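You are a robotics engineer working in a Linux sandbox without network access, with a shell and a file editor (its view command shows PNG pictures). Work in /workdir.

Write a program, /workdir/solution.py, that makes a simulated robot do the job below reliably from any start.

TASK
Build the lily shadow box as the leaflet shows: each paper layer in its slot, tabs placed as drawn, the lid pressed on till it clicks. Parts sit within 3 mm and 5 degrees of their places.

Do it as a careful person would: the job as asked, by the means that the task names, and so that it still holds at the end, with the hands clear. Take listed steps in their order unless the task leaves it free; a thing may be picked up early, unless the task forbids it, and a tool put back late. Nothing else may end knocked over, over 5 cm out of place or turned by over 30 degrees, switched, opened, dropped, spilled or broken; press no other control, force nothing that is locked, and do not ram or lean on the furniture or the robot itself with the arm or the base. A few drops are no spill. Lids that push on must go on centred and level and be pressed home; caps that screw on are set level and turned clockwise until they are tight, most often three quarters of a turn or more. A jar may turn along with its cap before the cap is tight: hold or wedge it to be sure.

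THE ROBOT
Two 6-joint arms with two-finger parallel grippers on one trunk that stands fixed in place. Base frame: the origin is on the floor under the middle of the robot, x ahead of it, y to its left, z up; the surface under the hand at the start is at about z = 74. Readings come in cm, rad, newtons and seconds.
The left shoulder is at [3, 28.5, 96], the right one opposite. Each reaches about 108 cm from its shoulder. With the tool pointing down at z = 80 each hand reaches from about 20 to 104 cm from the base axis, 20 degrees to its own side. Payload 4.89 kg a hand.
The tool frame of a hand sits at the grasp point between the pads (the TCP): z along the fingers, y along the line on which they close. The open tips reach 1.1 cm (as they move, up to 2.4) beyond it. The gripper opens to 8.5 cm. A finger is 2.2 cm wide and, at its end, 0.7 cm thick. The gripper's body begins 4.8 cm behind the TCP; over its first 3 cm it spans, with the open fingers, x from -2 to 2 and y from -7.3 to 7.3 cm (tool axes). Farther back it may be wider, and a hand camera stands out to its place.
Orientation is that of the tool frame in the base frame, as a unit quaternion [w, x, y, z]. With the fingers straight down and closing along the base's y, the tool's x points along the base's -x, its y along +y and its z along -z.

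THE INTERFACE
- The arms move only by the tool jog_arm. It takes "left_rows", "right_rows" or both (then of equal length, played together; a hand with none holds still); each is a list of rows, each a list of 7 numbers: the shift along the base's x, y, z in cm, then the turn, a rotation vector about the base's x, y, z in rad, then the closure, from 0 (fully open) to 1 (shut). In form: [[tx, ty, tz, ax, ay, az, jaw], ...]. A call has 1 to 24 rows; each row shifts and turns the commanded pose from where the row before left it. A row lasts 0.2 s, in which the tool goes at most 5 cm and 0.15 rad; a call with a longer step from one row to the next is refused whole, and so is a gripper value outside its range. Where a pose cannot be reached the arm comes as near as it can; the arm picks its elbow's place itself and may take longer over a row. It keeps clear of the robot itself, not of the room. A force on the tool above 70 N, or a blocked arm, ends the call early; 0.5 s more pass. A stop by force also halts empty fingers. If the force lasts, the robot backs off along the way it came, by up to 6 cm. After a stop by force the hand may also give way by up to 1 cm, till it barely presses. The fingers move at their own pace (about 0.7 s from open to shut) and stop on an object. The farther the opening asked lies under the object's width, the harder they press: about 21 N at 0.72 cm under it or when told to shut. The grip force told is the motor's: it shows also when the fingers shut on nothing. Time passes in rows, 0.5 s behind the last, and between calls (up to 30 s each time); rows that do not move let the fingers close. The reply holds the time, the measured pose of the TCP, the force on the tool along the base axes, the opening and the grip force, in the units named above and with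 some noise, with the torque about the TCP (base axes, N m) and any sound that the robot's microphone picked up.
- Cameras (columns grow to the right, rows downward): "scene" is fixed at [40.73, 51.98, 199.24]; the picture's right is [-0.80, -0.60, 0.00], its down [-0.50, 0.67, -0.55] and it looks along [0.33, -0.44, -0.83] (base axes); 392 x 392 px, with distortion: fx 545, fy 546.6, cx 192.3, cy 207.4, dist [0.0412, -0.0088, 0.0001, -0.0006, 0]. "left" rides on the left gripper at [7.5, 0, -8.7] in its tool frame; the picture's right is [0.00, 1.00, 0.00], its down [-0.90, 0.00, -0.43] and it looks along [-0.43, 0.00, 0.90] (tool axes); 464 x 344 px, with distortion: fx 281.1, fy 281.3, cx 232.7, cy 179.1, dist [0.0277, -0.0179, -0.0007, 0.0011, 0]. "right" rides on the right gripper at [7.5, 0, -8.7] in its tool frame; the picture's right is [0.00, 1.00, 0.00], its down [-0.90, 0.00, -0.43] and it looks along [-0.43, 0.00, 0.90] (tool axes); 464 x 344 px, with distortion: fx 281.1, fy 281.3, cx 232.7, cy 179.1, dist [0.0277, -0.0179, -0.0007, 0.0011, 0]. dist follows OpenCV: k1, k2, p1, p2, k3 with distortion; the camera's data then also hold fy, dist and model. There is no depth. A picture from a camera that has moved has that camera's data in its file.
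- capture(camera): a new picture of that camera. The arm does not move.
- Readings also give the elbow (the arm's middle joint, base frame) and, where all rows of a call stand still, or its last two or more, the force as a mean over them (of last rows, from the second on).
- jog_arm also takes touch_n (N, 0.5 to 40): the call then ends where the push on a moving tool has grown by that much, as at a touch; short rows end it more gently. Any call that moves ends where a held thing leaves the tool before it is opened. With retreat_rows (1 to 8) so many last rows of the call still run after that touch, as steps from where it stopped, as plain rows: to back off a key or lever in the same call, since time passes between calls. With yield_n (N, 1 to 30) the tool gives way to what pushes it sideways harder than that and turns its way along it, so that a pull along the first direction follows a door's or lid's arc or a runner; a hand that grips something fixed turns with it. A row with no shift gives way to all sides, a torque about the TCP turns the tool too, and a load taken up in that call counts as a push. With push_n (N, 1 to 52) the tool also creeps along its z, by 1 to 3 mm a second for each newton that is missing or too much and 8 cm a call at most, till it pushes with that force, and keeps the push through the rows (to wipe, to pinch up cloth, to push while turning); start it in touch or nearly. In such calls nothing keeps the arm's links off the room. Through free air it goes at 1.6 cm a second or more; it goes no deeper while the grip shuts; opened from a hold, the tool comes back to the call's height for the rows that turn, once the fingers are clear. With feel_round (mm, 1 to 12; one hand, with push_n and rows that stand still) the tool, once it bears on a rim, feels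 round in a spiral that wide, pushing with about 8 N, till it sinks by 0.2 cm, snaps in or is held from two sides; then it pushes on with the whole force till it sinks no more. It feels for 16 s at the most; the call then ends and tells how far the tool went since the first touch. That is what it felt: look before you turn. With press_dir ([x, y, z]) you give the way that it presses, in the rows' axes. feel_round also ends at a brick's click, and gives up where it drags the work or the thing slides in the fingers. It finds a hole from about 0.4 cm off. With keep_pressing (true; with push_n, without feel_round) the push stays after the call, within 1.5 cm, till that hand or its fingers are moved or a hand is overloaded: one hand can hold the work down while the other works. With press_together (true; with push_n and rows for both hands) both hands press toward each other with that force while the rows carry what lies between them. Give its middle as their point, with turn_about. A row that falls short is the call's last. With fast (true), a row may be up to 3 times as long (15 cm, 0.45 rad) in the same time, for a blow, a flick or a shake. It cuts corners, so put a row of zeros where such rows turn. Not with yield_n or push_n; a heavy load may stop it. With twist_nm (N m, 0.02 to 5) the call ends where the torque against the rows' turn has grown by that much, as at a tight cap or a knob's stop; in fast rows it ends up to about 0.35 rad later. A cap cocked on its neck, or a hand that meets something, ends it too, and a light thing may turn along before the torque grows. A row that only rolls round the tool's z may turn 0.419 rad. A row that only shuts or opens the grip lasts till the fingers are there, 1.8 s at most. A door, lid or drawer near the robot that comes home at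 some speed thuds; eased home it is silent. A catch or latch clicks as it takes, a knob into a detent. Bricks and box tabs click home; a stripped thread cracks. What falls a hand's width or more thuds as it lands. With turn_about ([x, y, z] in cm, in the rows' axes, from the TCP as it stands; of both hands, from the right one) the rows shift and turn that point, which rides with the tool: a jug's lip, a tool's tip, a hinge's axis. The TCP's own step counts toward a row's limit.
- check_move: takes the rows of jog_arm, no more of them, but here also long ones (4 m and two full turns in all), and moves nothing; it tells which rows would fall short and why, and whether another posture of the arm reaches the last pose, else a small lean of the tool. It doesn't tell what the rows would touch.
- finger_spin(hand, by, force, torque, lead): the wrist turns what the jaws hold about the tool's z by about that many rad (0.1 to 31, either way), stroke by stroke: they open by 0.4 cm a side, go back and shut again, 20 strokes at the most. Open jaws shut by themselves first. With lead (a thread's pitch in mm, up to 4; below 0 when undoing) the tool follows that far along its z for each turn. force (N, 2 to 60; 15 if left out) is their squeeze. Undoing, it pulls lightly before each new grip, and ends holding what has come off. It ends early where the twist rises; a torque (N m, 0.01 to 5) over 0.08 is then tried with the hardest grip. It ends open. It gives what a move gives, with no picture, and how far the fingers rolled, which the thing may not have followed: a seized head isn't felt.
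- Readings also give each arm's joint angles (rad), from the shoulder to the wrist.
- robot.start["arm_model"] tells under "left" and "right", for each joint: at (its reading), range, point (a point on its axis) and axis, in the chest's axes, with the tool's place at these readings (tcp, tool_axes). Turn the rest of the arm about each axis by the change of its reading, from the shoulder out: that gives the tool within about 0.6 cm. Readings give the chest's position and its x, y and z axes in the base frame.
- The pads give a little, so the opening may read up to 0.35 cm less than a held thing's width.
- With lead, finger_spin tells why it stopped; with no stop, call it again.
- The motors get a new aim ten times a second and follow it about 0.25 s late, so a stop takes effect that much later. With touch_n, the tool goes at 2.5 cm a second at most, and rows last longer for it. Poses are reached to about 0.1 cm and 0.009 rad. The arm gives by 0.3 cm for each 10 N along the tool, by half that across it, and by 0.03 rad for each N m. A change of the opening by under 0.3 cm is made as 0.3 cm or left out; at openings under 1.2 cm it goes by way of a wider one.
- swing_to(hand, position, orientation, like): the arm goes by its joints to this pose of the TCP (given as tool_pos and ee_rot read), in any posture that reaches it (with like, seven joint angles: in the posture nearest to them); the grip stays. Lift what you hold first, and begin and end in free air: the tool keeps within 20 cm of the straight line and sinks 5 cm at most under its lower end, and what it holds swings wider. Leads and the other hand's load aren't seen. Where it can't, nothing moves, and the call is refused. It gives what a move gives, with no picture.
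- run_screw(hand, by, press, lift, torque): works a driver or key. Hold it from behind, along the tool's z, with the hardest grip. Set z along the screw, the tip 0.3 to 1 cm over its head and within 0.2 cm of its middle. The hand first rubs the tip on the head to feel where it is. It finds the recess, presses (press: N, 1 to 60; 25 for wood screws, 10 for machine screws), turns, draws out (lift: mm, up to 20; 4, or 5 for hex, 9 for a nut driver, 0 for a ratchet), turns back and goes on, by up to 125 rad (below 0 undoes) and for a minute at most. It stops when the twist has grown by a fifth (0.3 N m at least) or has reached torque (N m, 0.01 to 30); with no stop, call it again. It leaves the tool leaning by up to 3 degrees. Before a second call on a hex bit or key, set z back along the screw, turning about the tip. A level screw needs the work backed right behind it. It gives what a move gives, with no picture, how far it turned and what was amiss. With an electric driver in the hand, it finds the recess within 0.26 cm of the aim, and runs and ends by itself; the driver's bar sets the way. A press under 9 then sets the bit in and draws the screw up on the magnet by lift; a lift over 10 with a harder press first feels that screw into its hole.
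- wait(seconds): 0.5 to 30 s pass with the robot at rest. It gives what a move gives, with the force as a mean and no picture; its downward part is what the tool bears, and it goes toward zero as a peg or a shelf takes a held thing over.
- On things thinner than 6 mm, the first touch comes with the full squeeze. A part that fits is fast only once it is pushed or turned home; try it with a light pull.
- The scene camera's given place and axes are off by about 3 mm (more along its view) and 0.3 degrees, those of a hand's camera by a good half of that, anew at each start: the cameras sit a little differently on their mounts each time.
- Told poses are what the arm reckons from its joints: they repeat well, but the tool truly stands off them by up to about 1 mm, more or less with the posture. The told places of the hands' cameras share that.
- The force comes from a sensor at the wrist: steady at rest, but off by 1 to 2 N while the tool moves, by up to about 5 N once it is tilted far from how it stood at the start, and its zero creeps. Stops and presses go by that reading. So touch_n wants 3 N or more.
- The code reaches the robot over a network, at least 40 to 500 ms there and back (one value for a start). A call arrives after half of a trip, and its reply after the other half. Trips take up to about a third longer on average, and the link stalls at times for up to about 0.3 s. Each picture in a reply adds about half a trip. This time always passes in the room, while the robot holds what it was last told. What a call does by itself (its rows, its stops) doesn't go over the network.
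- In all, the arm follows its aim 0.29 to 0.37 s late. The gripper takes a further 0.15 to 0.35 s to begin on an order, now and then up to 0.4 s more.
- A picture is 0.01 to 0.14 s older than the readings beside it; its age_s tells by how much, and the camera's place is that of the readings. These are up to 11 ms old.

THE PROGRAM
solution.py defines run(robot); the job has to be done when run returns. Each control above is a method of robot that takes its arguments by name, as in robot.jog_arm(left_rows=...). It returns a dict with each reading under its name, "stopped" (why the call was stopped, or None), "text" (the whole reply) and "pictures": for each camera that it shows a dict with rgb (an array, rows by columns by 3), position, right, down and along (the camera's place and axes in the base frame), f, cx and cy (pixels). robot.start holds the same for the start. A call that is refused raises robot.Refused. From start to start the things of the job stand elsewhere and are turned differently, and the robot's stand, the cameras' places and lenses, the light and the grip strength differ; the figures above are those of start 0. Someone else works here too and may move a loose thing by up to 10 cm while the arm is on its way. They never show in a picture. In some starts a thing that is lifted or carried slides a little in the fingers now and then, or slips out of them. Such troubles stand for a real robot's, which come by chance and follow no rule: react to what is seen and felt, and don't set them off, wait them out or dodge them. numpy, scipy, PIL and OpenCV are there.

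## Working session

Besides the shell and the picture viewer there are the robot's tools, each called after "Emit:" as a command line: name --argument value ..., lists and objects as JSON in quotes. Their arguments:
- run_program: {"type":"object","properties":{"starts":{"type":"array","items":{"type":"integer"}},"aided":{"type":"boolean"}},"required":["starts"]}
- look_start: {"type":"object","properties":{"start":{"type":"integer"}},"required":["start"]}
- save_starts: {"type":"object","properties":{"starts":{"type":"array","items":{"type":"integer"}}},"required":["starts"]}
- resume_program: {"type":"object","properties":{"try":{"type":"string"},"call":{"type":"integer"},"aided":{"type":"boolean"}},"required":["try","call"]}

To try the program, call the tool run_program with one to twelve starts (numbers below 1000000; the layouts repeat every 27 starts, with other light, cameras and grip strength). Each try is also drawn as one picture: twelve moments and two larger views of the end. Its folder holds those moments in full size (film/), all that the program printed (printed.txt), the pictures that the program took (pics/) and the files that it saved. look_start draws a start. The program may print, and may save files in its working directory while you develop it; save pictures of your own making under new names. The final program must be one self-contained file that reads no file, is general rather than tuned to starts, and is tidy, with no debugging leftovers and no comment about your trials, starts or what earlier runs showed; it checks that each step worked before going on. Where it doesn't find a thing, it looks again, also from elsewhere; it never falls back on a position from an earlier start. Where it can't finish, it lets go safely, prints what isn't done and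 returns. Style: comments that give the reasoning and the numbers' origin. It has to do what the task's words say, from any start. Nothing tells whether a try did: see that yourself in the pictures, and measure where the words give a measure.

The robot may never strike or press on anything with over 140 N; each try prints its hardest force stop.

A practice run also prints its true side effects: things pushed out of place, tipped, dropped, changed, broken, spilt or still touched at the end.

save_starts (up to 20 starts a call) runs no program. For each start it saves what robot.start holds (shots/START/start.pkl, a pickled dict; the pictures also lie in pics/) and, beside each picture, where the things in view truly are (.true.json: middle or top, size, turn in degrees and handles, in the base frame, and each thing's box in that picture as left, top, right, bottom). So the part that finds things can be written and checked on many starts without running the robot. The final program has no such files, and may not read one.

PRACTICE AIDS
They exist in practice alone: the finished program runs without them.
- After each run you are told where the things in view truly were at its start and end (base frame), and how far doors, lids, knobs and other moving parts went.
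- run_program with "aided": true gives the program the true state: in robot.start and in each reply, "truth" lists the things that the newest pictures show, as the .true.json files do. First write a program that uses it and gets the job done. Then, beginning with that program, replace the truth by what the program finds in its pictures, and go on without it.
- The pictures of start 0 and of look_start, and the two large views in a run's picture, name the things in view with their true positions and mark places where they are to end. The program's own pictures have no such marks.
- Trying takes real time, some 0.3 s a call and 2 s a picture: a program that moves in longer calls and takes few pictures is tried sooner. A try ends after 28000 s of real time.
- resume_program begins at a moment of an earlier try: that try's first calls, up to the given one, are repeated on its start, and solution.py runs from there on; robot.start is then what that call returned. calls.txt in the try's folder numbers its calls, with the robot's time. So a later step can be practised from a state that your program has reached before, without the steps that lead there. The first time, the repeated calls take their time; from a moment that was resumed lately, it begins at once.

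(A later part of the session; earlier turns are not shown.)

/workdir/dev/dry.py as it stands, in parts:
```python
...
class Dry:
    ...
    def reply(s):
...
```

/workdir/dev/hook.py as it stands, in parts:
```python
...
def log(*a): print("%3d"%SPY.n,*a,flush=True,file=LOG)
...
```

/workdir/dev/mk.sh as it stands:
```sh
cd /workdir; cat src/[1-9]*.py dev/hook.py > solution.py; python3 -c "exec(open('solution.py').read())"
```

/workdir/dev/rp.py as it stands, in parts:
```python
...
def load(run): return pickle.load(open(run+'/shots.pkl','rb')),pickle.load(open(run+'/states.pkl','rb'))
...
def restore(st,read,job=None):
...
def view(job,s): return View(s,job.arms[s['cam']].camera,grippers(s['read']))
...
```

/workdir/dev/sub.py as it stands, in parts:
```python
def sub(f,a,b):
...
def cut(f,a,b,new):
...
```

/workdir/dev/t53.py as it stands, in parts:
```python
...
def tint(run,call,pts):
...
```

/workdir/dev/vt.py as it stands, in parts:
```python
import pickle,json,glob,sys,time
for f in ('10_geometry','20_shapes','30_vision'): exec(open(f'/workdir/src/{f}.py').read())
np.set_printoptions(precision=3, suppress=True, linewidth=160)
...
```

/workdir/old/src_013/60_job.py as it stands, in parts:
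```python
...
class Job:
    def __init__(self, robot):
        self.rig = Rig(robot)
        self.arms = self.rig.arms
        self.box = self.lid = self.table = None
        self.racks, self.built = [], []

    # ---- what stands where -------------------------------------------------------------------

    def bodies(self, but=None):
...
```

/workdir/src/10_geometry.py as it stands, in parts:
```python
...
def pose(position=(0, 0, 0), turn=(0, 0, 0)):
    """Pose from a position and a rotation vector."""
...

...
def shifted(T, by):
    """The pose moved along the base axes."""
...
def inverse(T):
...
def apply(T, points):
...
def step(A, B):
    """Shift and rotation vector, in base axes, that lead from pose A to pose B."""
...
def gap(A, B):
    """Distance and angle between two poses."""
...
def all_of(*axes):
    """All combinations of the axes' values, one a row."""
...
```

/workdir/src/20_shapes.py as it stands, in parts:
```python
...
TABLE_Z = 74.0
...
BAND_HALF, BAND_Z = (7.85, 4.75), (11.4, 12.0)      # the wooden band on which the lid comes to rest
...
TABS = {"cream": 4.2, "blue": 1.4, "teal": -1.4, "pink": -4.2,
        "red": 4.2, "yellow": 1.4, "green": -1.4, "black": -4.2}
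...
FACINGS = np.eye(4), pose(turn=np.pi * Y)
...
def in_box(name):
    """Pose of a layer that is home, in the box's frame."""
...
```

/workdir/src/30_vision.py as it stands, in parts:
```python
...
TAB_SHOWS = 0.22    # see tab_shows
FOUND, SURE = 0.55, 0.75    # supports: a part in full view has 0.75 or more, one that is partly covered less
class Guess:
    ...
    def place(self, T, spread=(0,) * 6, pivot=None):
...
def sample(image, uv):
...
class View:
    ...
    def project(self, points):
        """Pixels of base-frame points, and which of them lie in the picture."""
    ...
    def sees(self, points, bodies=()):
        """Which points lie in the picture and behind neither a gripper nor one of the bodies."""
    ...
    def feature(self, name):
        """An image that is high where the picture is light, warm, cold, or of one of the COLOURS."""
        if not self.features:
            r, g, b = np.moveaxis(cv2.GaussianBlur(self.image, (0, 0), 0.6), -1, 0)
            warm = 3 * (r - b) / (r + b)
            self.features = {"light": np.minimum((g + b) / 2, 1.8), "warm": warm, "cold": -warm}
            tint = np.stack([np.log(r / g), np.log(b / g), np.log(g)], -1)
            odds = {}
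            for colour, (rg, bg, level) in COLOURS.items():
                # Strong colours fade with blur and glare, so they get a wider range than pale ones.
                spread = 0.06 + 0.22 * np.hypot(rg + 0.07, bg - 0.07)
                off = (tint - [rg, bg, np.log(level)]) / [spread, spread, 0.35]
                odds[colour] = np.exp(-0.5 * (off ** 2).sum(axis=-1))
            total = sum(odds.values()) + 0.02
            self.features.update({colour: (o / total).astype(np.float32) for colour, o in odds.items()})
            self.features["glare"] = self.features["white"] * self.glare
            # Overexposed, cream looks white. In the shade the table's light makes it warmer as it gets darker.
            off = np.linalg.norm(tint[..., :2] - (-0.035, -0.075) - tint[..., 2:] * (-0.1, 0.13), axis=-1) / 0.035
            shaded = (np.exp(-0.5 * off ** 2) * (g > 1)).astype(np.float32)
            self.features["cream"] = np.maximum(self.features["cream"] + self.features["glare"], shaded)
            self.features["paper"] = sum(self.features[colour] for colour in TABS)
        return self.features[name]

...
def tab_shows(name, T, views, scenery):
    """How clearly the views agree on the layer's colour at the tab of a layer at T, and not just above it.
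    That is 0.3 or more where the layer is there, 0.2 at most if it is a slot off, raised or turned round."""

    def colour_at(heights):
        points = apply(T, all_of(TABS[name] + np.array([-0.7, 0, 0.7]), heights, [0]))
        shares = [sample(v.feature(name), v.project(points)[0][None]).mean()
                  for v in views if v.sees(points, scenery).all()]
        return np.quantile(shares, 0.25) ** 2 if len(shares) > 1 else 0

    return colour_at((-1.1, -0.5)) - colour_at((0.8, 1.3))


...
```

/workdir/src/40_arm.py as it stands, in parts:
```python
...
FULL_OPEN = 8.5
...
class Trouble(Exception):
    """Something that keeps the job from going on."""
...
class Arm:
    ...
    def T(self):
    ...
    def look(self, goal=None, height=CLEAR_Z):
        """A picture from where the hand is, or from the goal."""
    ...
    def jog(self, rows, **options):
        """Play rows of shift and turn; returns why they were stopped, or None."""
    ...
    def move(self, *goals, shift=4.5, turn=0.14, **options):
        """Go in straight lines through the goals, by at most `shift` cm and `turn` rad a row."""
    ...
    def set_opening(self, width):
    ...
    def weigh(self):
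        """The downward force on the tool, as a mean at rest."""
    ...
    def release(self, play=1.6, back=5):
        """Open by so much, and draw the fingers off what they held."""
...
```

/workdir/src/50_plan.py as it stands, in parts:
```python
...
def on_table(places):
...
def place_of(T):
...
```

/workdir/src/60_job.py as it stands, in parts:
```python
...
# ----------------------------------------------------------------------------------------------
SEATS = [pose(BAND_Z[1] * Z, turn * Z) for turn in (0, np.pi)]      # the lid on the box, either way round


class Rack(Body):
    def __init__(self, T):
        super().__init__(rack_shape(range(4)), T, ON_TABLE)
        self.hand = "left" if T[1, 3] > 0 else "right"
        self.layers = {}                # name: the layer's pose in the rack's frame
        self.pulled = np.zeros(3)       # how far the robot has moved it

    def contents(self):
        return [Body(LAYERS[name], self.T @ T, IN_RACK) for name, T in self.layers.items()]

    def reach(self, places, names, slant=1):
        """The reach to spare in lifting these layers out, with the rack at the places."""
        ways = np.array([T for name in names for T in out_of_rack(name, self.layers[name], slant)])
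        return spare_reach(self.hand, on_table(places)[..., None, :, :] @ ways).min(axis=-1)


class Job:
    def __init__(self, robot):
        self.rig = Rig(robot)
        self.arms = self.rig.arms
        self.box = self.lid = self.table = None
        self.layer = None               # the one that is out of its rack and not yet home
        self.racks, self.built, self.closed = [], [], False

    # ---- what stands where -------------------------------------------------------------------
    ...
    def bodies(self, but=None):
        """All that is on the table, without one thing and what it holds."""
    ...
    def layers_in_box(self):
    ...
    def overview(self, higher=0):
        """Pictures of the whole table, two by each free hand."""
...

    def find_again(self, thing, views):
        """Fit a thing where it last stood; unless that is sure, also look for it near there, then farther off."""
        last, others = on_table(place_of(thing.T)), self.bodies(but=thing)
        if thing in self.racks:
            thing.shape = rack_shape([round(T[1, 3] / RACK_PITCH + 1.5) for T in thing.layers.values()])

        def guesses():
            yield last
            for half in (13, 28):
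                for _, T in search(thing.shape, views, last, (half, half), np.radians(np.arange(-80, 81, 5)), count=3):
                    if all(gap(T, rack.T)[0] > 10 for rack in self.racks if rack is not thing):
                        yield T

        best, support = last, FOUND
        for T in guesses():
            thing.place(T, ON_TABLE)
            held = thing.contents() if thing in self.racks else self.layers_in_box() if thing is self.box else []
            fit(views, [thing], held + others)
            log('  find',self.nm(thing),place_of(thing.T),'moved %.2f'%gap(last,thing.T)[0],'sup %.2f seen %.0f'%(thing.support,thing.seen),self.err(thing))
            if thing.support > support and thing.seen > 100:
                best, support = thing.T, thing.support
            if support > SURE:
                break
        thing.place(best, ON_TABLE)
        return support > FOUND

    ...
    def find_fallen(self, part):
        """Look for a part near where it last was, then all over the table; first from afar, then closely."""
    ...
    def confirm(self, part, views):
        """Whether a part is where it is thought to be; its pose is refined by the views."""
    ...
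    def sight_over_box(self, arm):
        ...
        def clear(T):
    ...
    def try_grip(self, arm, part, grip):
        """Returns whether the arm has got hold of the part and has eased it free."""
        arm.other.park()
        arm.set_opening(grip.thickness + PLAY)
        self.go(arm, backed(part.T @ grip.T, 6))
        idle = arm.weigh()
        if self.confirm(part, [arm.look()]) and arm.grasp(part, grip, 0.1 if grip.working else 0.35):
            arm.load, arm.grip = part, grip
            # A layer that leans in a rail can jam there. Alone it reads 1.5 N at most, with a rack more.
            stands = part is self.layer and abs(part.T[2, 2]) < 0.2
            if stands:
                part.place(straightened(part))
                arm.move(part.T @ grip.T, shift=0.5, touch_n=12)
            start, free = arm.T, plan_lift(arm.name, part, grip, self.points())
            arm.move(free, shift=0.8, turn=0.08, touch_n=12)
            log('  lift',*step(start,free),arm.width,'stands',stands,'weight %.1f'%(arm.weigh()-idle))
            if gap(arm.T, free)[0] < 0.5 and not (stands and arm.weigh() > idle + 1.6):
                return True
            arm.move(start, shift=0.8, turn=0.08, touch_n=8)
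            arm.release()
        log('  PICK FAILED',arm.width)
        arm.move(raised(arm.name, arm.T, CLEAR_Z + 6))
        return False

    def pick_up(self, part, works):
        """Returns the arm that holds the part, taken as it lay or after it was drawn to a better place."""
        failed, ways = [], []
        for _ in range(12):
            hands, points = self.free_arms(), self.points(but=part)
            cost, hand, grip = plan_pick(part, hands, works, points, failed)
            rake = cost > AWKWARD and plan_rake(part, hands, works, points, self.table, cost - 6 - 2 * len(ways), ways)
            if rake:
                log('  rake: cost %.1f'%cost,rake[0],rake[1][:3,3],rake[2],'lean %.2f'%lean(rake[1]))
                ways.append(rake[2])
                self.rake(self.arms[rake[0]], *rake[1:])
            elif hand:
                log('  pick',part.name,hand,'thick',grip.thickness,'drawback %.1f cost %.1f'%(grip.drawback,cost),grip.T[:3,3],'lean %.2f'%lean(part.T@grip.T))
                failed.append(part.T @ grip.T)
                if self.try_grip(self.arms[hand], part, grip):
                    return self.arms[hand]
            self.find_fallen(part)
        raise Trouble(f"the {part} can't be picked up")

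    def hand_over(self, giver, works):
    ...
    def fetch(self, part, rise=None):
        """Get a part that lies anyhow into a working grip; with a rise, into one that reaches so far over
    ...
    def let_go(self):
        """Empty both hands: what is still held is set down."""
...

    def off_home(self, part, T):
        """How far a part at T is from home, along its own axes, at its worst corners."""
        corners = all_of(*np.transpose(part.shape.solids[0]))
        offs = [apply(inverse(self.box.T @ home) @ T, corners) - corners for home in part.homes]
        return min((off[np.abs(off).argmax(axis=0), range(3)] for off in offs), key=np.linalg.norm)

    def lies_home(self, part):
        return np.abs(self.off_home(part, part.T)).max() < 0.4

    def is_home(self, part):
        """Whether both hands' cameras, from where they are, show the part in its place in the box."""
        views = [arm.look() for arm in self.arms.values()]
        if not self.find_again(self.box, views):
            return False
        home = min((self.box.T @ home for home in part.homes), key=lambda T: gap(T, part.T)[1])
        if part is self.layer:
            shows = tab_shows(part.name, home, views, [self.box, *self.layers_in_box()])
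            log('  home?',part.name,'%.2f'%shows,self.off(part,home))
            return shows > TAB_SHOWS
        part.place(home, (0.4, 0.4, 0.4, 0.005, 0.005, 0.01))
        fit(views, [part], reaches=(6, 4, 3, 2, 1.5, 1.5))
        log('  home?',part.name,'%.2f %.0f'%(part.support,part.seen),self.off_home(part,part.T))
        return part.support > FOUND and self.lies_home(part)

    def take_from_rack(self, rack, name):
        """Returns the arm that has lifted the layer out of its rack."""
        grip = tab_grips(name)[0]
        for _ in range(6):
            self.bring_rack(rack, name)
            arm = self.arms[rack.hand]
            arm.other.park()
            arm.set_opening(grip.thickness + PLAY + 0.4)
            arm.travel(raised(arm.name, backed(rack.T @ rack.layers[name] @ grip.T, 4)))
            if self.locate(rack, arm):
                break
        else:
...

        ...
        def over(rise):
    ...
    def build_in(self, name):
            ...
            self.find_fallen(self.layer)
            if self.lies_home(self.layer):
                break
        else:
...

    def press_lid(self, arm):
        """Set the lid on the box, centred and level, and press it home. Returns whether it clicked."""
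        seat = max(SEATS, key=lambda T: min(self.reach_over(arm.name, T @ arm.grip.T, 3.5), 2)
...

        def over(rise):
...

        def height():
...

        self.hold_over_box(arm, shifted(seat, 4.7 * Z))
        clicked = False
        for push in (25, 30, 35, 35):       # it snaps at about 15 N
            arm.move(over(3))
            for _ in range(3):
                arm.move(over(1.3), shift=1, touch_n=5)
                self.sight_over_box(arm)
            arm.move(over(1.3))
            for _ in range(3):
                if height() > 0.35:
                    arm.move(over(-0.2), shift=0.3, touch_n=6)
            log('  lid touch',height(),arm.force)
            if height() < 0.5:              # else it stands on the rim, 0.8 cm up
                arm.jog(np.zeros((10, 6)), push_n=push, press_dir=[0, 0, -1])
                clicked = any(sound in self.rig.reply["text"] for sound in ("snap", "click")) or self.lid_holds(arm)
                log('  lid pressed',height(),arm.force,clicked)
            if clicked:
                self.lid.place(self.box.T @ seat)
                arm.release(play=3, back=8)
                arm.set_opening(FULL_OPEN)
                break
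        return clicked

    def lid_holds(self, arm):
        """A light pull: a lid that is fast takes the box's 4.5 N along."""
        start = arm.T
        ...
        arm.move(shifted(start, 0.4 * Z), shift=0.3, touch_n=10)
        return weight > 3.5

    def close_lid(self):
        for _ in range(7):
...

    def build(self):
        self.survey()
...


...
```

```bash
cd /workdir; cp -r src old/src_b; cat > /tmp/e.py <<'E'
exec(open('dev/sub.py').read())
sub('30_vision','''            self.features["paper"] = sum(''','''            # Its bright upper faces are nearly white too, but less blue.
            pale = self.features["cream"] + self.features["white"] * np.clip((0.11 - tint[..., 1]) / 0.04, 0, 1)
            self.features["pale"] = np.minimum(pale, 1)
            self.features["paper"] = sum(''')
sub('30_vision','''    def colour_at(heights):
        points = apply(T, all_of(TABS[name] + np.array([-0.7, 0, 0.7]), heights, [0]))
        shares = [sample(v.feature(name), v.project(points)[0][None]).mean()
                  for v in views if v.sees(points, scenery).all()]
        return np.quantile(shares, 0.25) ** 2 if len(shares) > 1 else 0

    return colour_at((-1.1, -0.5)) - colour_at((0.8, 1.3))
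''','''    def colour_at(heights, quantile):
        points = apply(T, all_of(TABS[name] + np.array([-0.7, 0, 0.7]), heights, [0]))
        shares = [sample(v.feature("pale" if name == "cream" else name), v.project(points)[0][None]).mean()
                  for v in views if v.sees(points, scenery).all()]
        return np.quantile(shares, quantile) ** 2 if len(shares) > 1 else 0

    # Seen from straight above, the tab lies behind the points over it, so few views may show those clear.
    return colour_at((-1.1, -0.5), 0.25) - colour_at((0.8, 1.3), 0.1)
''')
sub('30_vision','That is 0.3 or more where the layer is there, 0.2 at most if it is a slot off, raised or turned round.','That is 0.4 or more where the layer is there, and seldom over 0.2 if it is a slot off or turned round.')
sub('60_job','''    def find_again(self, thing, views):
        """Fit a thing where it last stood; unless that is sure, also look for it near there, then farther off."""
        last, others = on_table(place_of(thing.T)), self.bodies(but=thing)
''','''    def find_again(self, thing, views, height=0):
        """Fit a thing where it last stood, level at that height over the table. Unless that is sure,
        also look for it near there, then farther off."""
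        last, others = shifted(on_table(place_of(thing.T)), height * Z), self.bodies(but=thing)
''')
cut('60_job','    def lies_home(self, part):','    def take_from_rack(','''    def is_home(self, layer):
        """Whether both hands' cameras, from where they are, show the layer's tab in its place."""
        views = [arm.look() for arm in self.arms.values()]
        if not self.find_again(self.box, views):
            return False
        shows = tab_shows(layer.name, self.box.T @ layer.homes[0], views, [self.box, *self.layers_in_box()])
        log('  home?',layer.name,'%.2f'%shows,self.off(layer,self.box.T @ layer.homes[0]))
        return shows > TAB_SHOWS

''')
sub('60_job','''            if self.lies_home(self.layer):
''','''            if np.abs(self.off_home(self.layer, self.layer.T)).max() < 0.4:
''')
cut('60_job','    def off_home(self, part, T):','    def is_home(','''    def off_home(self, layer, T):
        """How far a layer at T is from home, along its own axes, at its worst corners."""
        corners = all_of(*np.transpose(layer.shape.solids[0]))
        off = apply(inverse(self.box.T @ layer.homes[0]) @ T, corners) - corners
        return off[np.abs(off).argmax(axis=0), range(3)]

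''')
sub('60_job','''and press it home. Returns whether it clicked."""''','''and press it till it clicks."""''')
cut('60_job','''        clicked = False
        for push in''','    def lid_holds(','''        for push in (25, 30, 35, 35):       # it snaps at about 15 N
            arm.move(over(3))
            for _ in range(3):
                arm.move(over(1.3), shift=1, touch_n=5)
                self.sight_over_box(arm)
            arm.move(over(1.3))
            for _ in range(3):
                if height() > 0.35:
                    arm.move(over(-0.2), shift=0.3, touch_n=6)
            log('  lid touch',height(),arm.force)
            if height() < 0.5:              # else it stands on the rim, 0.8 cm up
                with contextlib.suppress(Lost):     # the lid may be fast even if its handle has slid
                    arm.jog(np.zeros((10, 6)), push_n=push, press_dir=[0, 0, -1])
                heard = any(sound in self.rig.reply["text"] for sound in ("snap", "click"))
                self.lid_fast = heard or self.lid_holds(arm)
                log('  lid pressed',height(),arm.force,heard,self.lid_fast)
            if self.lid_fast:
                self.lid.place(self.box.T @ seat)
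                arm.release(play=3, back=8)
                arm.set_opening(FULL_OPEN)
                return

''')
sub('60_job','''        return weight > 3.5
''','''        return weight > LID_WITH_BOX
''')
cut('60_job','    def close_lid(self):','    def build(self):','''    def lid_shows_on(self, views):
        """Whether the views show the lid level at the height of its seat. The box, which is hard to see
        under it, can then only be right there."""
        found = self.find_again(self.lid, views, BAND_Z[1])
        log('  home? lid',found,'%.2f %.2f'%(self.lid.support,self.lid.T[2, 3] - TABLE_Z - BAND_Z[1]))
        return found and abs(self.lid.T[2, 3] - TABLE_Z - BAND_Z[1]) < 0.4

    def close_lid(self):
        for _ in range(7):
            self.lid_fast = False
            with contextlib.suppress(Lost):
                self.press_lid(self.fetch(self.lid, 3))
            if self.lid_fast and (self.lid_shows_on([arm.look() for arm in self.arms.values()])
                                  or self.lid_shows_on(self.overview())):
                break
            self.let_go()
            self.find_fallen(self.lid)
        else:
            raise Trouble("the lid doesn't go on")
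        self.closed = True

''')
sub('60_job','''        self.racks, self.built, self.closed = [], [], False
''','''        self.racks, self.built = [], []
        self.lid_fast = False           # it has clicked, or a pull has shown that it holds
        self.closed = False             # and it has been seen on its seat
''')
sub('60_job','''either way round

''','''either way round
LAYER_WITH_RACK, LID_WITH_BOX = 1.6, 3.5    # N; alone a layer reads 1.5 at most, the lid 2, and the box weighs 4.5

''')
cut('60_job',"            # A layer that leans in a rail can jam there.","            stands = part is","""            # A layer that leans in a rail can jam there, and the lid may be fast already: the weight tells.
""")
sub('60_job','''            log('  lift',*step(start,free),arm.width,'stands',stands,'weight %.1f'%(arm.weigh()-idle))
            if gap(arm.T, free)[0] < 0.5 and not (stands and arm.weigh() > idle + 1.6):
                return True
''','''            weight = arm.weigh() - idle
            log('  lift',*step(start,free),arm.width,'stands',stands,'weight %.1f'%weight)
            self.lid_fast = len(self.built) == len(TABS) and part.T[2, 3] > TABLE_Z + BAND_Z[0] and weight > LID_WITH_BOX
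            if gap(arm.T, free)[0] < 0.5 and not (self.lid_fast or stands and weight > LAYER_WITH_RACK):
                return True
''')
sub('60_job','''                    return self.arms[hand]
''','''                    return self.arms[hand]
                if self.lid_fast:
                    raise Lost
''')
sub('60_job','''        """A light pull: a lid that is fast takes the box's 4.5 N along."""''','''        """A light pull: a lid that is fast takes the box along."""''')
E
cat dev/sub.py; python /tmp/e.py; grep -n "lies_home\|off_home\|\.homes" src/*.py
```

```text
def sub(f,a,b):
    f='/workdir/src/'+f+'.py' if '/' not in f else f
    s=open(f).read(); assert s.count(a)==1,(f,a,s.count(a)); open(f,'w').write(s.replace(a,b))
def cut(f,a,b,new):
    f='/workdir/src/'+f+'.py' if '/' not in f else f
    s=open(f).read(); assert s.count(a)==1,(f,a,s.count(a)); i=s.index(a); j=s.index(b,i+1) if b else len(s); open(f,'w').write(s[:i]+new+s[j:])
src/45_grips.py:92:        self.name, self.homes = name, homes
src/60_job.py:179:        guesses = [part.T, *(self.box.T @ T for T in part.homes)]
src/60_job.py:373:            reaches = (self.reach_over(hand, home @ grip.T, rise) for home in part.homes)
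src/60_job.py:563:    def off_home(self, layer, T):
src/60_job.py:566:        off = apply(inverse(self.box.T @ layer.homes[0]) @ T, corners) - corners
src/60_job.py:574:        shows = tab_shows(layer.name, self.box.T @ layer.homes[0], views, [self.box, *self.layers_in_box()])
src/60_job.py:575:        log('  home?',layer.name,'%.2f'%shows,self.off(layer,self.box.T @ layer.homes[0]))
src/60_job.py:605:        layer, home = arm.load, arm.load.homes[0]
src/60_job.py:611:            return self.off_home(layer, arm.load_pose)
src/60_job.py:651:            if np.abs(self.off_home(self.layer, self.layer.T)).max() < 0.4:
```

```bash
cd /workdir; cat > /tmp/e.py <<'E'
exec(open('dev/sub.py').read())
sub('60_job','''self.lid_fast = len(self.built) == len(TABS) and part.T[2, 3] > TABLE_Z + BAND_Z[0] and weight > LID_WITH_BOX''','''self.lid_fast = part is self.lid and at_seat_height(part.T) and weight > LID_WITH_BOX''')
sub('60_job','''class Rack(Body):''','''def at_seat_height(T):
    """Whether a lid at T is level and as high as on its seat. On the rim it would be 0.8 cm higher."""
    return T[2, 2] > 0.995 and abs(T[2, 3] - TABLE_Z - BAND_Z[1]) < 0.4


class Rack(Body):''')
sub('60_job','''        """Whether the views show the lid level at the height of its seat. The box, which is hard to see
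        under it, can then only be right there."""
''','''        """Whether the views show the lid on its seat. The box is hard to see under it, but nothing else
        holds it at that height."""
''')
sub('60_job','''return found and abs(self.lid.T[2, 3] - TABLE_Z - BAND_Z[1]) < 0.4''','''return found and at_seat_height(self.lid.T)''')
E
python /tmp/e.py
cat > dev/t78.py <<'E'
exec(open('/workdir/dev/rp.py').read())
for run in sorted(glob.glob('runs/0[23][0-9]_*'))[int(sys.argv[1])::2]:
    if not os.path.exists(run+'/states.pkl'): continue
    sh,sts=load(run); st=[s for n,s in sts if n=='close_lid']
    if not st or 'shots' not in st[0]: continue
    st=dict(st[0]); st['built']=[b.split()[0] for b in st['built']]; st['layer']=None
    ks=[k for k in range(st['shots'],len(sh)-1) if 'is_home' in sh[k]['tag'] and 'is_home' in sh[k+1]['tag']]
    if not ks: continue
    k=ks[-1]; job=restore(st,sh[k]['read']); out=[]
    for kk in (k,k-2):
        job.lid.place(job.box.T@SEATS[0]); ok=job.lid_shows_on([view(job,s) for s in sh[kk:kk+2]]); out+=[ok,'%.2f %.2f'%(job.lid.support,job.lid.T[2,3]-86)]
    print(run[5:],*out)
E
(OMP_NUM_THREADS=1 python dev/t78.py 0 > /tmp/a.txt & OMP_NUM_THREADS=1 python dev/t78.py 1 > /tmp/b.txt; wait); cat /tmp/a.txt /tmp/b.txt | cut -d' ' -f2- | sort | tr '\n' ';'
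```

```text
True 0.95 0.04 False 0.87 0.60;True 0.96 0.03 False 0.83 0.41;True 0.96 0.03 False 0.86 0.59;True 0.97 0.03 False 0.90 0.62;True 0.97 0.03 False 0.96 0.61;True 0.98 0.02 True 0.84 0.38;True 0.98 0.03 False 0.40 0.43;True 0.98 0.03 False 0.94 0.60;True 0.98 0.03 True 0.37 0.12;True 0.98 0.03 True 0.78 0.40;True 0.98 0.05 True 0.82 0.31;True 0.99 0.02 True 0.80 0.40;True 0.99 0.03 False 0.93 0.60;True 0.99 0.03 False 0.94 0.56;True 0.99 0.03 False 0.99 0.63;True 0.99 0.03 True 0.77 0.30;True 0.99 0.04 False 0.87 0.58;True 0.99 0.04 False 0.88 0.61;True 0.99 0.04 True 0.79 0.29;True 0.99 0.05 False 0.93 0.63;True 0.99 0.05 True 0.80 0.29;True 0.99 0.06 True 0.81 0.32;True 1.00 0.03 False 0.95 0.61;True 1.00 0.03 True 0.83 0.38;
```

```bash
cd /workdir; cat > /tmp/e.py <<'E'
exec(open('dev/sub.py').read())
sub('60_job','''found = self.find_again(self.lid, views, BAND_Z[1])''','''found = self.find_again(self.lid, views, BAND_Z[1]) and self.confirm(self.lid, views)''')
E
python /tmp/e.py
(OMP_NUM_THREADS=1 python dev/t78.py 0 > /tmp/a.txt & OMP_NUM_THREADS=1 python dev/t78.py 1 > /tmp/b.txt; wait); cat /tmp/a.txt /tmp/b.txt | cut -d' ' -f2- | sort | tr '\n' ';'
cat > dev/t79.py <<'E'
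exec(open('/workdir/dev/rp.py').read())
data=pickle.load(open('/tmp/slots.pkl','rb')); R={}; seen=set()
for kind,run,st,ss in data:
    name=st['built'][-1]
    if (kind,run,name) in seen: continue
    seen.add((kind,run,name))
    job=restore(st,ss[0]['read']); V=[view(job,s) for s in ss]
    if not job.find_again(job.box,V): continue
    nxt=list(TABS)[len(job.built)%8]; full=[job.box,*job.layers_in_box()]; job.built=job.built[:-1]; sc=[job.box,*job.layers_in_box()]; T=job.box.T@in_box(name)
    R.setdefault((kind,name),[]).append([tab_shows(name,T,V,sc),tab_shows(name,T@pose((0,0,.9)),V,sc),tab_shows(name,T@FACINGS[1],V,sc),tab_shows(name,shifted(T,-2*Z),V,[job.box]),tab_shows(nxt,job.box.T@in_box(nxt),V,full) if nxt!='cream' else 0])
for k in sorted(R):
    a=np.array(R[k]); print(*k,len(a),np.percentile(a[:,0],(0,10,50)),'false max',a[:,1:].max(axis=0))
E
OMP_NUM_THREADS=1 timeout 500 python dev/t79.py
```

```text
True 0.95 0.08 False 0.96 1.24;True 0.96 0.07 False 0.79 0.94;True 0.96 0.07 False 0.96 1.21;True 0.97 0.05 False 0.96 1.24;True 0.97 0.06 False 0.97 1.27;True 0.98 0.04 False 0.82 0.92;True 0.98 0.07 False 0.80 0.92;True 0.98 0.07 False 0.99 1.20;True 0.98 0.07 True 0.50 0.35;True 0.98 0.07 True 0.63 0.34;True 0.98 0.09 False 0.81 0.78;True 0.99 0.05 False 0.80 0.95;True 0.99 0.06 False 0.76 0.75;True 0.99 0.06 False 0.97 1.22;True 0.99 0.06 False 1.00 1.27;True 0.99 0.07 False 0.97 1.13;True 0.99 0.07 False 0.99 1.21;True 0.99 0.07 False 0.99 1.26;True 0.99 0.09 False 0.79 0.72;True 0.99 0.10 False 0.99 1.28;True 0.99 0.11 False 0.75 0.77;True 0.99 0.11 False 0.79 0.73;True 1.00 0.06 False 0.81 0.90;True 1.00 0.07 False 0.99 1.22;home black 33 [0.64 0.77 0.84] false max [ 0.06  0.06 -0.56  0.  ]
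home blue 46 [0.76 0.82 0.85] false max [ 0.09  0.05 -0.43  0.  ]
home cream 42 [0.48 0.64 0.72] false max [0.23 0.32 0.05 0.  ]
home green 34 [0.69 0.72 0.77] false max [ 0.06  0.05 -0.37  0.04]
home pink 40 [0.39 0.73 0.88] false max [ 0.08  0.07 -0.18  0.  ]
home red 38 [0.79 0.91 0.93] false max [ 0.06  0.2  -0.05 -0.  ]
home teal 41 [0.83 0.86 0.89] false max [ 0.06  0.07 -0.33  0.  ]
home yellow 38 [0.29 0.75 0.81] false max [ 0.06  0.05 -0.05  0.  ]
over black 15 [0.   0.66 0.87] false max [0.12 0.09 0.14 0.  ]
over blue 30 [0.64 0.82 0.85] false max [ 0.72  0.39 -0.1   0.  ]
over cream 24 [0.45 0.63 0.79] false max [0.67 0.43 0.11 0.  ]
over green 17 [0.57 0.66 0.84] false max [0.13 0.26 0.1  0.92]
over pink 24 [0.78 0.83 0.92] false max [0.65 0.45 0.01 0.94]
over red 17 [0.94 0.95 0.95] false max [ 0.43  0.41 -0.02  0.  ]
over teal 20 [0.7  0.73 0.89] false max [ 0.6   0.34 -0.27  0.93]
over yellow 21 [0.74 0.77 0.83] false max [ 0.03  0.41 -0.    0.85]
```

```bash
cd /workdir; cat > /tmp/e.py <<'E'
exec(open('dev/sub.py').read())
sub('60_job','''return found and at_seat_height(self.lid.T)''','''return found and self.lid.support > SURE and at_seat_height(self.lid.T)''')
E
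python /tmp/e.py; cat dev/drop.py; cat > dev/t80.py <<'E'
import glob,re,os,pickle,numpy as np
tot=fl=0; rows=[]
for d in sorted(glob.glob('/workdir/runs/*')):
    if not os.path.exists(d+'/shots.pkl'): continue
    sh=pickle.load(open(d+'/shots.pkl','rb')); F={}
    for s in sh:
        for t in s.get('truth') or []:
            if t['centre'][2]<30: F[t['name']]=t['centre']
    n=0; tab=''
    if os.path.exists(d+'/log.txt'):
        L=open(d+'/log.txt').read(); n=len(re.findall(r'\d+ LOST',L)); tab=re.findall(r'table (.*)',L)[:1]
        lost=re.findall(r'\d+ LOST (.*)',L)
    tot+=n
    if F: fl+=len(F); print(os.path.basename(d),F,tab,lost[-1:] if n else '')
print(tot,fl)
E
python dev/t80.py | cut -c1-220
```

```text
# ---- practice harness: lets go of the load at a random point of a carry ----
_jog=Arm.jog
DROP=dict(left=None,load=None,rng=None,count=0)
P_LAYER,P_LID,FAR=0.55,0.5,50
def jog(self,rows,**o):
    D=DROP
    if D['rng'] is None: D['rng']=np.random.default_rng(int(abs(SPY.start['left_tool_pos'][0]*1e2+SPY.start['pictures']['left']['rgb'].sum()))+SEED)
    if not (self.load or self.other.load): D['load']=None
    if self.load and not self.other.load:
        if D['load'] is not self.load:
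            first=D.get('last') is not self.load; D['load']=D['last']=self.load
            p=(P_LID if self.load.name=='lid' else P_LAYER)*(1 if first else 0.2)
            D['left']=D['rng'].uniform(1.5,FAR if D['rng'].random()<0.35 or self.load.name=='lid' else 16) if D['rng'].random()<p else 1e9
        rows=np.array(rows,float); way=np.cumsum(np.linalg.norm(rows[:,:3],axis=1))
        if way[-1]>D['left'] and 'push_n' not in o:
            k=int(np.argmax(way>D['left']))+1; D['left']=1e9
            _jog(self,rows[:k],**o)
            self.closure=float(np.clip(1-(self.width+3)/8.5,0,1)); _jog(self,np.zeros((1,6))); self.closure=1.0
            load,self.load=self.load,None; _jog(self,np.zeros((1,6))); self.load=load
            log('TEST DROP',load.name,self.T[:3,3],'width',self.width)
            raise Lost
        D['left']-=way[-1]
    return _jog(self,rows,**o)
Arm.jog=jog
008_start6 {'pink paper layer': [42.0, 6.6, 0.2]}  
013_start17 {'shadow box lid': [102.4, -20.0, 2.9]} [] 
013_start25 {'shadow box lid': [22.4, -20.6, 2.9]} [] 
019_start0 {'red paper layer': [65.1, 7.4, 0.2]} ['(np.float64(59.0), np.float64(-66.0), np.float64(63.5))'] ['red [ 63.76   3.07 100.67]']
019_start4 {'green paper layer': [36.1, -0.1, 0.2]} ['(np.float64(58.5), np.float64(-67.0), np.float64(65.5))'] ['pink [ 75.37 -22.05 102.25]']
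030_start3 {'red paper layer': [56.8, -21.9, 0.2], 'teal paper layer': [48.8, -5.4, 0.2]} ['(np.float64(58.5), np.float64(-67.0), np.float64(65.0))'] ['teal [70.76 -6.95 96.17]']
033_start17 {'red paper layer': [36.9, -28.2, 0.2]} ['(np.float64(63.5), np.float64(-62.5), np.float64(67.0))'] ['red [ 69.7   21.09 104.75]']
033_start22 {'shadow box lid': [-49.0, 72.2, 2.9]} ['(np.float64(58.5), np.float64(-60.5), np.float64(66.0))'] ['lid [69.36 11.93 97.5 ]']
344 9
```

```bash
cd /workdir; sh dev/mk.sh; python -c "import ast;ast.parse(open('solution.py').read())"; cat dev/lg.sh
```

```text
# lg.sh run [lines]: the log without the routine lines
grep -v "cand\|  find \|in slot\|sight\|off \[" /workdir/runs/$1/log.txt | cut -c1-170 | tail -${2:-40}
```

Emit:
run_program --starts '[1000,1001,1002,1003,1004,1005,1006,1007,1008,1009,1010,1011]' --aided true

```text
start 1000: the program ran to its end; ended at 667 s after 364 calls; force stops 0; side effects: none; picture: runs/036_start1000/film.png
truly, at the start (base frame, cm): shadow box middle [89.9, -4.8, 80.4], turned -112.0 degrees; black paper layer middle [73.9, -27.5, 81.6], turned -74.0 degrees; green paper layer middle [77.7, 25.9, 81.6], turned -118.0 degrees; yellow paper layer middle [85.4, -24.2, 81.6], turned -74.0 degrees; red paper layer middle [67.5, 31.3, 81.6], turned -118.0 degrees; pink paper layer middle [79.6, -25.9, 81.6], turned -74.0 degrees; teal paper layer middle [83.0, 23.1, 81.6], turned -118.0 degrees; blue paper layer middle [72.8, 28.5, 81.6], turned -118.0 degrees; cream paper layer middle [68.1, -29.2, 81.6], turned -74.0 degrees; shadow box lid middle [67.8, 4.2, 76.9], turned 115.0 degrees; slotted rack middle [76.5, -26.7, 75.1], turned -74.0 degrees; slotted rack middle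 [75.3, 27.2, 75.1], turned -118.0 degrees
truly, at the end (base frame, cm): shadow box middle [72.4, 0.0, 80.4], turned -90.0 degrees; black paper layer middle [69.2, -0.1, 81.8], turned -90.0 degrees; green paper layer middle [70.2, -0.1, 81.8], turned -90.0 degrees; yellow paper layer middle [71.0, -0.1, 81.8], turned -90.0 degrees; shadow box lid middle [72.4, 0.0, 88.9], turned 90.0 degrees; slotted rack middle [75.2, 27.2, 75.1], turned -118.0 degrees

start 1001: the program ran to its end; ended at 831 s after 407 calls; force stops 0; side effects: none; picture: runs/036_start1001/film.png
truly, at the start (base frame, cm): shadow box middle [86.7, 1.5, 80.4], turned -95.0 degrees; black paper layer middle [71.4, -21.9, 81.6], turned -98.0 degrees; green paper layer middle [86.2, 35.3, 81.6], turned -71.0 degrees; yellow paper layer middle [83.3, -23.5, 81.6], turned -98.0 degrees; red paper layer middle [75.3, 31.5, 81.6], turned -71.0 degrees; pink paper layer middle [77.3, -22.7, 81.6], turned -98.0 degrees; teal paper layer middle [91.9, 37.3, 81.6], turned -71.0 degrees; blue paper layer middle [81.0, 33.5, 81.6], turned -71.0 degrees; cream paper layer middle [65.4, -21.1, 81.6], turned -98.0 degrees; shadow box lid middle [70.3, 5.8, 76.9], turned -61.0 degrees; slotted rack middle [74.1, -22.3, 75.1], turned -98.0 degrees; slotted rack middle [83.6, 34.4, 75.1], turned -71.0 degrees
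truly, at the end (base frame, cm): shadow box middle [72.9, 0.2, 80.4], turned -90.0 degrees; black paper layer middle [69.8, 0.1, 81.8], turned -90.0 degrees; green paper layer middle [70.7, 0.2, 81.8], turned -90.0 degrees; yellow paper layer middle [71.6, 0.1, 81.8], turned -90.0 degrees; red paper layer middle [72.5, 0.2, 81.8], turned -90.0 degrees; shadow box lid middle [72.9, 0.2, 88.9], turned -90.0 degrees

start 1002: the program ran to its end; ended at 754 s after 365 calls; force stops 0; side effects: none; picture: runs/036_start1002/film.png
truly, at the start (base frame, cm): shadow box middle [91.9, -7.2, 80.4], turned -143.0 degrees; black paper layer middle [77.6, -26.2, 81.6], turned -96.0 degrees; green paper layer middle [81.4, 26.0, 81.6], turned -85.0 degrees; yellow paper layer middle [89.5, -27.4, 81.6], turned -96.0 degrees; red paper layer middle [69.9, 25.0, 81.6], turned -85.0 degrees; pink paper layer middle [83.6, -26.8, 81.6], turned -96.0 degrees; teal paper layer middle [87.4, 26.5, 81.6], turned -85.0 degrees; blue paper layer middle [75.9, 25.5, 81.6], turned -85.0 degrees; cream paper layer middle [71.6, -25.6, 81.6], turned -96.0 degrees; shadow box lid middle [83.7, 8.8, 76.9], turned -171.0 degrees; slotted rack middle [80.3, -26.5, 75.1], turned -96.0 degrees; slotted rack middle [78.6, 25.8, 75.1], turned -85.0 degrees
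truly, at the end (base frame, cm): shadow box middle [72.8, 0.0, 80.4], turned -90.0 degrees; black paper layer middle [69.6, 0.0, 81.8], turned -90.0 degrees; green paper layer middle [70.5, -0.1, 81.8], turned -90.0 degrees; yellow paper layer middle [71.4, 0.0, 81.8], turned -90.0 degrees; red paper layer middle [72.4, 0.0, 81.8], turned -90.0 degrees; shadow box lid middle [72.8, 0.0, 88.9], turned 90.0 degrees

start 1003: the program ran to its end; ended at 794 s after 371 calls; force stops 0; side effects: none; picture: runs/036_start1003/film.png
truly, at the start (base frame, cm): shadow box middle [88.8, 2.2, 80.4], turned 97.0 degrees; black paper layer middle [71.0, -26.3, 81.6], turned -80.0 degrees; green paper layer middle [86.2, 26.4, 81.6], turned -95.0 degrees; yellow paper layer middle [82.8, -24.1, 81.6], turned -80.0 degrees; red paper layer middle [74.7, 27.3, 81.6], turned -95.0 degrees; pink paper layer middle [76.9, -25.2, 81.6], turned -80.0 degrees; teal paper layer middle [92.2, 25.9, 81.6], turned -95.0 degrees; blue paper layer middle [80.6, 26.8, 81.6], turned -95.0 degrees; cream paper layer middle [65.1, -27.3, 81.6], turned -80.0 degrees; shadow box lid middle [73.1, -4.0, 76.9], turned 81.0 degrees; slotted rack middle [73.7, -25.8, 75.1], turned -80.0 degrees; slotted rack middle [83.4, 26.6, 75.1], turned -95.0 degrees
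truly, at the end (base frame, cm): shadow box middle [73.3, 1.9, 80.4], turned 90.0 degrees; shadow box lid middle [73.3, 1.9, 88.9], turned 90.0 degrees; slotted rack middle [73.7, -25.8, 75.1], turned -80.0 degrees

start 1004: the program ran to its end; ended at 792 s after 394 calls; force stops 0; side effects: none; picture: runs/036_start1004/film.png
truly, at the start (base frame, cm): shadow box middle [88.6, -4.5, 80.4], turned 84.0 degrees; black paper layer middle [76.0, -35.0, 81.6], turned -94.0 degrees; green paper layer middle [90.6, 17.9, 81.6], turned -111.0 degrees; yellow paper layer middle [88.0, -35.8, 81.6], turned -94.0 degrees; red paper layer middle [79.8, 22.1, 81.6], turned -111.0 degrees; pink paper layer middle [82.0, -35.4, 81.6], turned -94.0 degrees; teal paper layer middle [96.2, 15.7, 81.6], turned -111.0 degrees; blue paper layer middle [85.4, 19.9, 81.6], turned -111.0 degrees; cream paper layer middle [70.0, -34.6, 81.6], turned -94.0 degrees; shadow box lid middle [71.6, -15.6, 76.9], turned -96.0 degrees; slotted rack middle [78.8, -35.2, 75.1], turned -94.0 degrees; slotted rack middle [88.0, 18.9, 75.1], turned -111.0 degrees
truly, at the end (base frame, cm): shadow box middle [73.2, 2.0, 80.4], turned 90.0 degrees; shadow box lid middle [73.2, 2.0, 88.9], turned -90.0 degrees; slotted rack middle [78.8, -35.2, 75.1], turned -94.0 degrees

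start 1005: the program ran to its end; ended at 773 s after 379 calls; force stops 0; side effects: none; picture: runs/036_start1005/film.png
truly, at the start (base frame, cm): shadow box middle [77.3, -3.2, 80.4], turned 84.0 degrees; black paper layer middle [71.1, -37.8, 81.6], turned -101.0 degrees; green paper layer middle [84.7, 17.9, 81.6], turned -109.0 degrees; yellow paper layer middle [82.8, -40.0, 81.6], turned -101.0 degrees; red paper layer middle [73.8, 21.6, 81.6], turned -109.0 degrees; pink paper layer middle [76.9, -38.9, 81.6], turned -101.0 degrees; teal paper layer middle [90.4, 15.9, 81.6], turned -109.0 degrees; blue paper layer middle [79.5, 19.7, 81.6], turned -109.0 degrees; cream paper layer middle [65.2, -36.6, 81.6], turned -101.0 degrees; shadow box lid middle [69.6, -18.9, 76.9], turned -6.0 degrees
truly, at the end (base frame, cm): shadow box middle [72.3, -0.1, 80.4], turned 90.0 degrees; shadow box lid middle [72.3, -0.1, 88.9], turned -90.0 degrees; slotted rack middle [73.8, -38.3, 75.1], turned -101.0 degrees

start 1006: the program ran to its end; ended at 776 s after 408 calls; force stops 0; side effects: none; picture: runs/036_start1006/film.png
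truly, at the start (base frame, cm): shadow box middle [88.2, -5.6, 80.4], turned 113.0 degrees; black paper layer middle [80.5, -28.0, 81.6], turned -73.0 degrees; green paper layer middle [89.6, 26.6, 81.6], turned -116.0 degrees; yellow paper layer middle [92.0, -24.5, 81.6], turned -73.0 degrees; red paper layer middle [79.3, 31.7, 81.6], turned -116.0 degrees; pink paper layer middle [86.2, -26.2, 81.6], turned -73.0 degrees; teal paper layer middle [95.0, 24.0, 81.6], turned -116.0 degrees; blue paper layer middle [84.6, 29.1, 81.6], turned -116.0 degrees; cream paper layer middle [74.8, -29.8, 81.6], turned -73.0 degrees; shadow box lid middle [69.8, 1.0, 76.9], turned -147.0 degrees
truly, at the end (base frame, cm): shadow box middle [73.2, 2.0, 80.4], turned 90.0 degrees; shadow box lid middle [73.2, 2.0, 88.9], turned -90.0 degrees

start 1007: the program ran to its end; ended at 678 s after 352 calls; force stops 0; side effects: none; picture: runs/036_start1007/film.png
truly, at the start (base frame, cm): shadow box middle [85.1, 15.0, 80.4], turned -129.0 degrees; black paper layer middle [76.6, -19.6, 81.6], turned -101.0 degrees; green paper layer middle [83.8, 37.1, 81.6], turned -100.0 degrees; yellow paper layer middle [88.4, -21.8, 81.6], turned -101.0 degrees; red paper layer middle [72.4, 39.0, 81.6], turned -100.0 degrees; pink paper layer middle [82.5, -20.7, 81.6], turned -101.0 degrees; teal paper layer middle [89.7, 36.1, 81.6], turned -100.0 degrees; blue paper layer middle [78.3, 38.0, 81.6], turned -100.0 degrees; cream paper layer middle [70.7, -18.5, 81.6], turned -101.0 degrees; shadow box lid middle [67.1, 16.6, 76.9], turned -108.0 degrees; slotted rack middle [79.3, -20.1, 75.1], turned -101.0 degrees
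truly, at the end (base frame, cm): shadow box middle [72.3, 2.0, 80.4], turned -90.0 degrees; black paper layer middle [69.2, 1.9, 81.8], turned -90.0 degrees; shadow box lid middle [72.3, 2.0, 88.9], turned 90.0 degrees

start 1008: the program ran to its end; ended at 1071 s after 495 calls; force stops 0; side effects: none; picture: runs/036_start1008/film.png
truly, at the start (base frame, cm): shadow box middle [87.4, 5.0, 80.4], turned 162.0 degrees; black paper layer middle [75.9, -16.4, 81.6], turned -122.0 degrees; green paper layer middle [92.7, 25.1, 81.6], turned -96.0 degrees; yellow paper layer middle [86.1, -22.7, 81.6], turned -122.0 degrees; red paper layer middle [81.2, 26.4, 81.6], turned -96.0 degrees; pink paper layer middle [81.0, -19.6, 81.6], turned -122.0 degrees; teal paper layer middle [98.7, 24.4, 81.6], turned -96.0 degrees; blue paper layer middle [87.2, 25.7, 81.6], turned -96.0 degrees; cream paper layer middle [70.8, -13.3, 81.6], turned -122.0 degrees; shadow box lid middle [66.7, 15.3, 76.9], turned -75.0 degrees; slotted rack middle [78.3, -17.9, 75.1], turned -122.0 degrees; slotted rack middle [90.0, 25.4, 75.1], turned -96.0 degrees
truly, at the end (base frame, cm): shadow box middle [71.7, 5.9, 80.4], turned 90.0 degrees; shadow box lid middle [71.7, 5.9, 88.9], turned 90.0 degrees

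start 1009: the program ran to its end; ended at 1145 s after 490 calls; force stops 0; side effects: none; picture: runs/036_start1009/film.png
truly, at the start (base frame, cm): shadow box middle [83.5, -8.5, 80.4], turned 103.0 degrees; black paper layer middle [80.3, -37.7, 81.6], turned -127.0 degrees; green paper layer middle [91.5, 20.1, 81.6], turned -97.0 degrees; yellow paper layer middle [90.0, -44.8, 81.6], turned -127.0 degrees; red paper layer middle [80.1, 21.5, 81.6], turned -97.0 degrees; pink paper layer middle [85.2, -41.2, 81.6], turned -127.0 degrees; teal paper layer middle [97.5, 19.3, 81.6], turned -97.0 degrees; blue paper layer middle [86.0, 20.8, 81.6], turned -97.0 degrees; cream paper layer middle [75.5, -34.1, 81.6], turned -127.0 degrees; shadow box lid middle [67.3, -4.0, 76.9], turned -89.0 degrees
truly, at the end (base frame, cm): shadow box middle [73.7, 2.1, 80.4], turned 90.0 degrees; shadow box lid middle [73.7, 2.1, 88.9], turned -90.0 degrees

start 1010: the program ran to its end; ended at 939 s after 445 calls; force stops 0; side effects: none; picture: runs/036_start1010/film.png
truly, at the start (base frame, cm): shadow box middle [88.1, -5.4, 80.4], turned -95.0 degrees; black paper layer middle [73.2, -26.1, 81.6], turned -116.0 degrees; green paper layer middle [77.5, 20.3, 81.6], turned -55.0 degrees; yellow paper layer middle [83.9, -31.4, 81.6], turned -116.0 degrees; red paper layer middle [68.1, 13.6, 81.6], turned -55.0 degrees; pink paper layer middle [78.5, -28.7, 81.6], turned -116.0 degrees; teal paper layer middle [82.4, 23.7, 81.6], turned -55.0 degrees; blue paper layer middle [73.0, 17.0, 81.6], turned -55.0 degrees; cream paper layer middle [67.8, -23.4, 81.6], turned -116.0 degrees; shadow box lid middle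 [73.0, -2.0, 76.9], turned -3.0 degrees; slotted rack middle [75.6, -27.3, 75.1], turned -116.0 degrees; slotted rack middle [75.3, 18.7, 75.1], turned -55.0 degrees
truly, at the end (base frame, cm): shadow box middle [69.8, -4.3, 80.4], turned -90.0 degrees; black paper layer middle [66.7, -4.4, 81.8], turned -90.0 degrees; green paper layer middle [67.6, -4.3, 81.8], turned -90.0 degrees; yellow paper layer middle [68.5, -4.3, 81.8], turned -90.0 degrees; red paper layer middle [69.3, -4.3, 81.8], turned -90.0 degrees; pink paper layer middle [70.2, -4.3, 81.8], turned -90.0 degrees; teal paper layer middle [71.1, -4.4, 81.8], turned -90.0 degrees; blue paper layer middle [72.1, -4.3, 81.8], turned -90.0 degrees; shadow box lid middle [69.8, -4.3, 88.9], turned -90.0 degrees

start 1011: the program ran to its end; ended at 687 s after 362 calls; force stops 0; side effects: none; picture: runs/036_start1011/film.png
truly, at the start (base frame, cm): shadow box middle [96.5, -7.7, 80.4], turned -33.0 degrees; black paper layer middle [79.2, -26.3, 81.6], turned -96.0 degrees; green paper layer middle [83.0, 22.4, 81.6], turned -109.0 degrees; yellow paper layer middle [91.1, -27.6, 81.6], turned -96.0 degrees; red paper layer middle [72.0, 26.1, 81.6], turned -109.0 degrees; pink paper layer middle [85.2, -27.0, 81.6], turned -96.0 degrees; teal paper layer middle [88.7, 20.5, 81.6], turned -109.0 degrees; blue paper layer middle [77.7, 24.2, 81.6], turned -109.0 degrees; cream paper layer middle [73.2, -25.7, 81.6], turned -96.0 degrees; shadow box lid middle [73.0, -4.3, 76.9], turned 72.0 degrees; slotted rack middle [80.3, 23.3, 75.1], turned -109.0 degrees
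truly, at the end (base frame, cm): shadow box middle [72.5, 0.1, 80.4], turned -90.0 degrees; black paper layer middle [69.3, 0.1, 81.8], turned -90.0 degrees; green paper layer middle [70.2, 0.1, 81.8], turned -90.0 degrees; yellow paper layer middle [71.1, 0.1, 81.8], turned -90.0 degrees; red paper layer middle [72.0, 0.1, 81.8], turned -90.0 degrees; pink paper layer middle [72.9, 0.1, 81.8], turned -90.0 degrees; teal paper layer middle [73.8, 0.1, 81.8], turned -90.0 degrees; blue paper layer middle [74.7, 0.2, 81.8], turned -90.0 degrees; shadow box lid middle [72.5, 0.1, 88.9], turned 90.0 degrees
```

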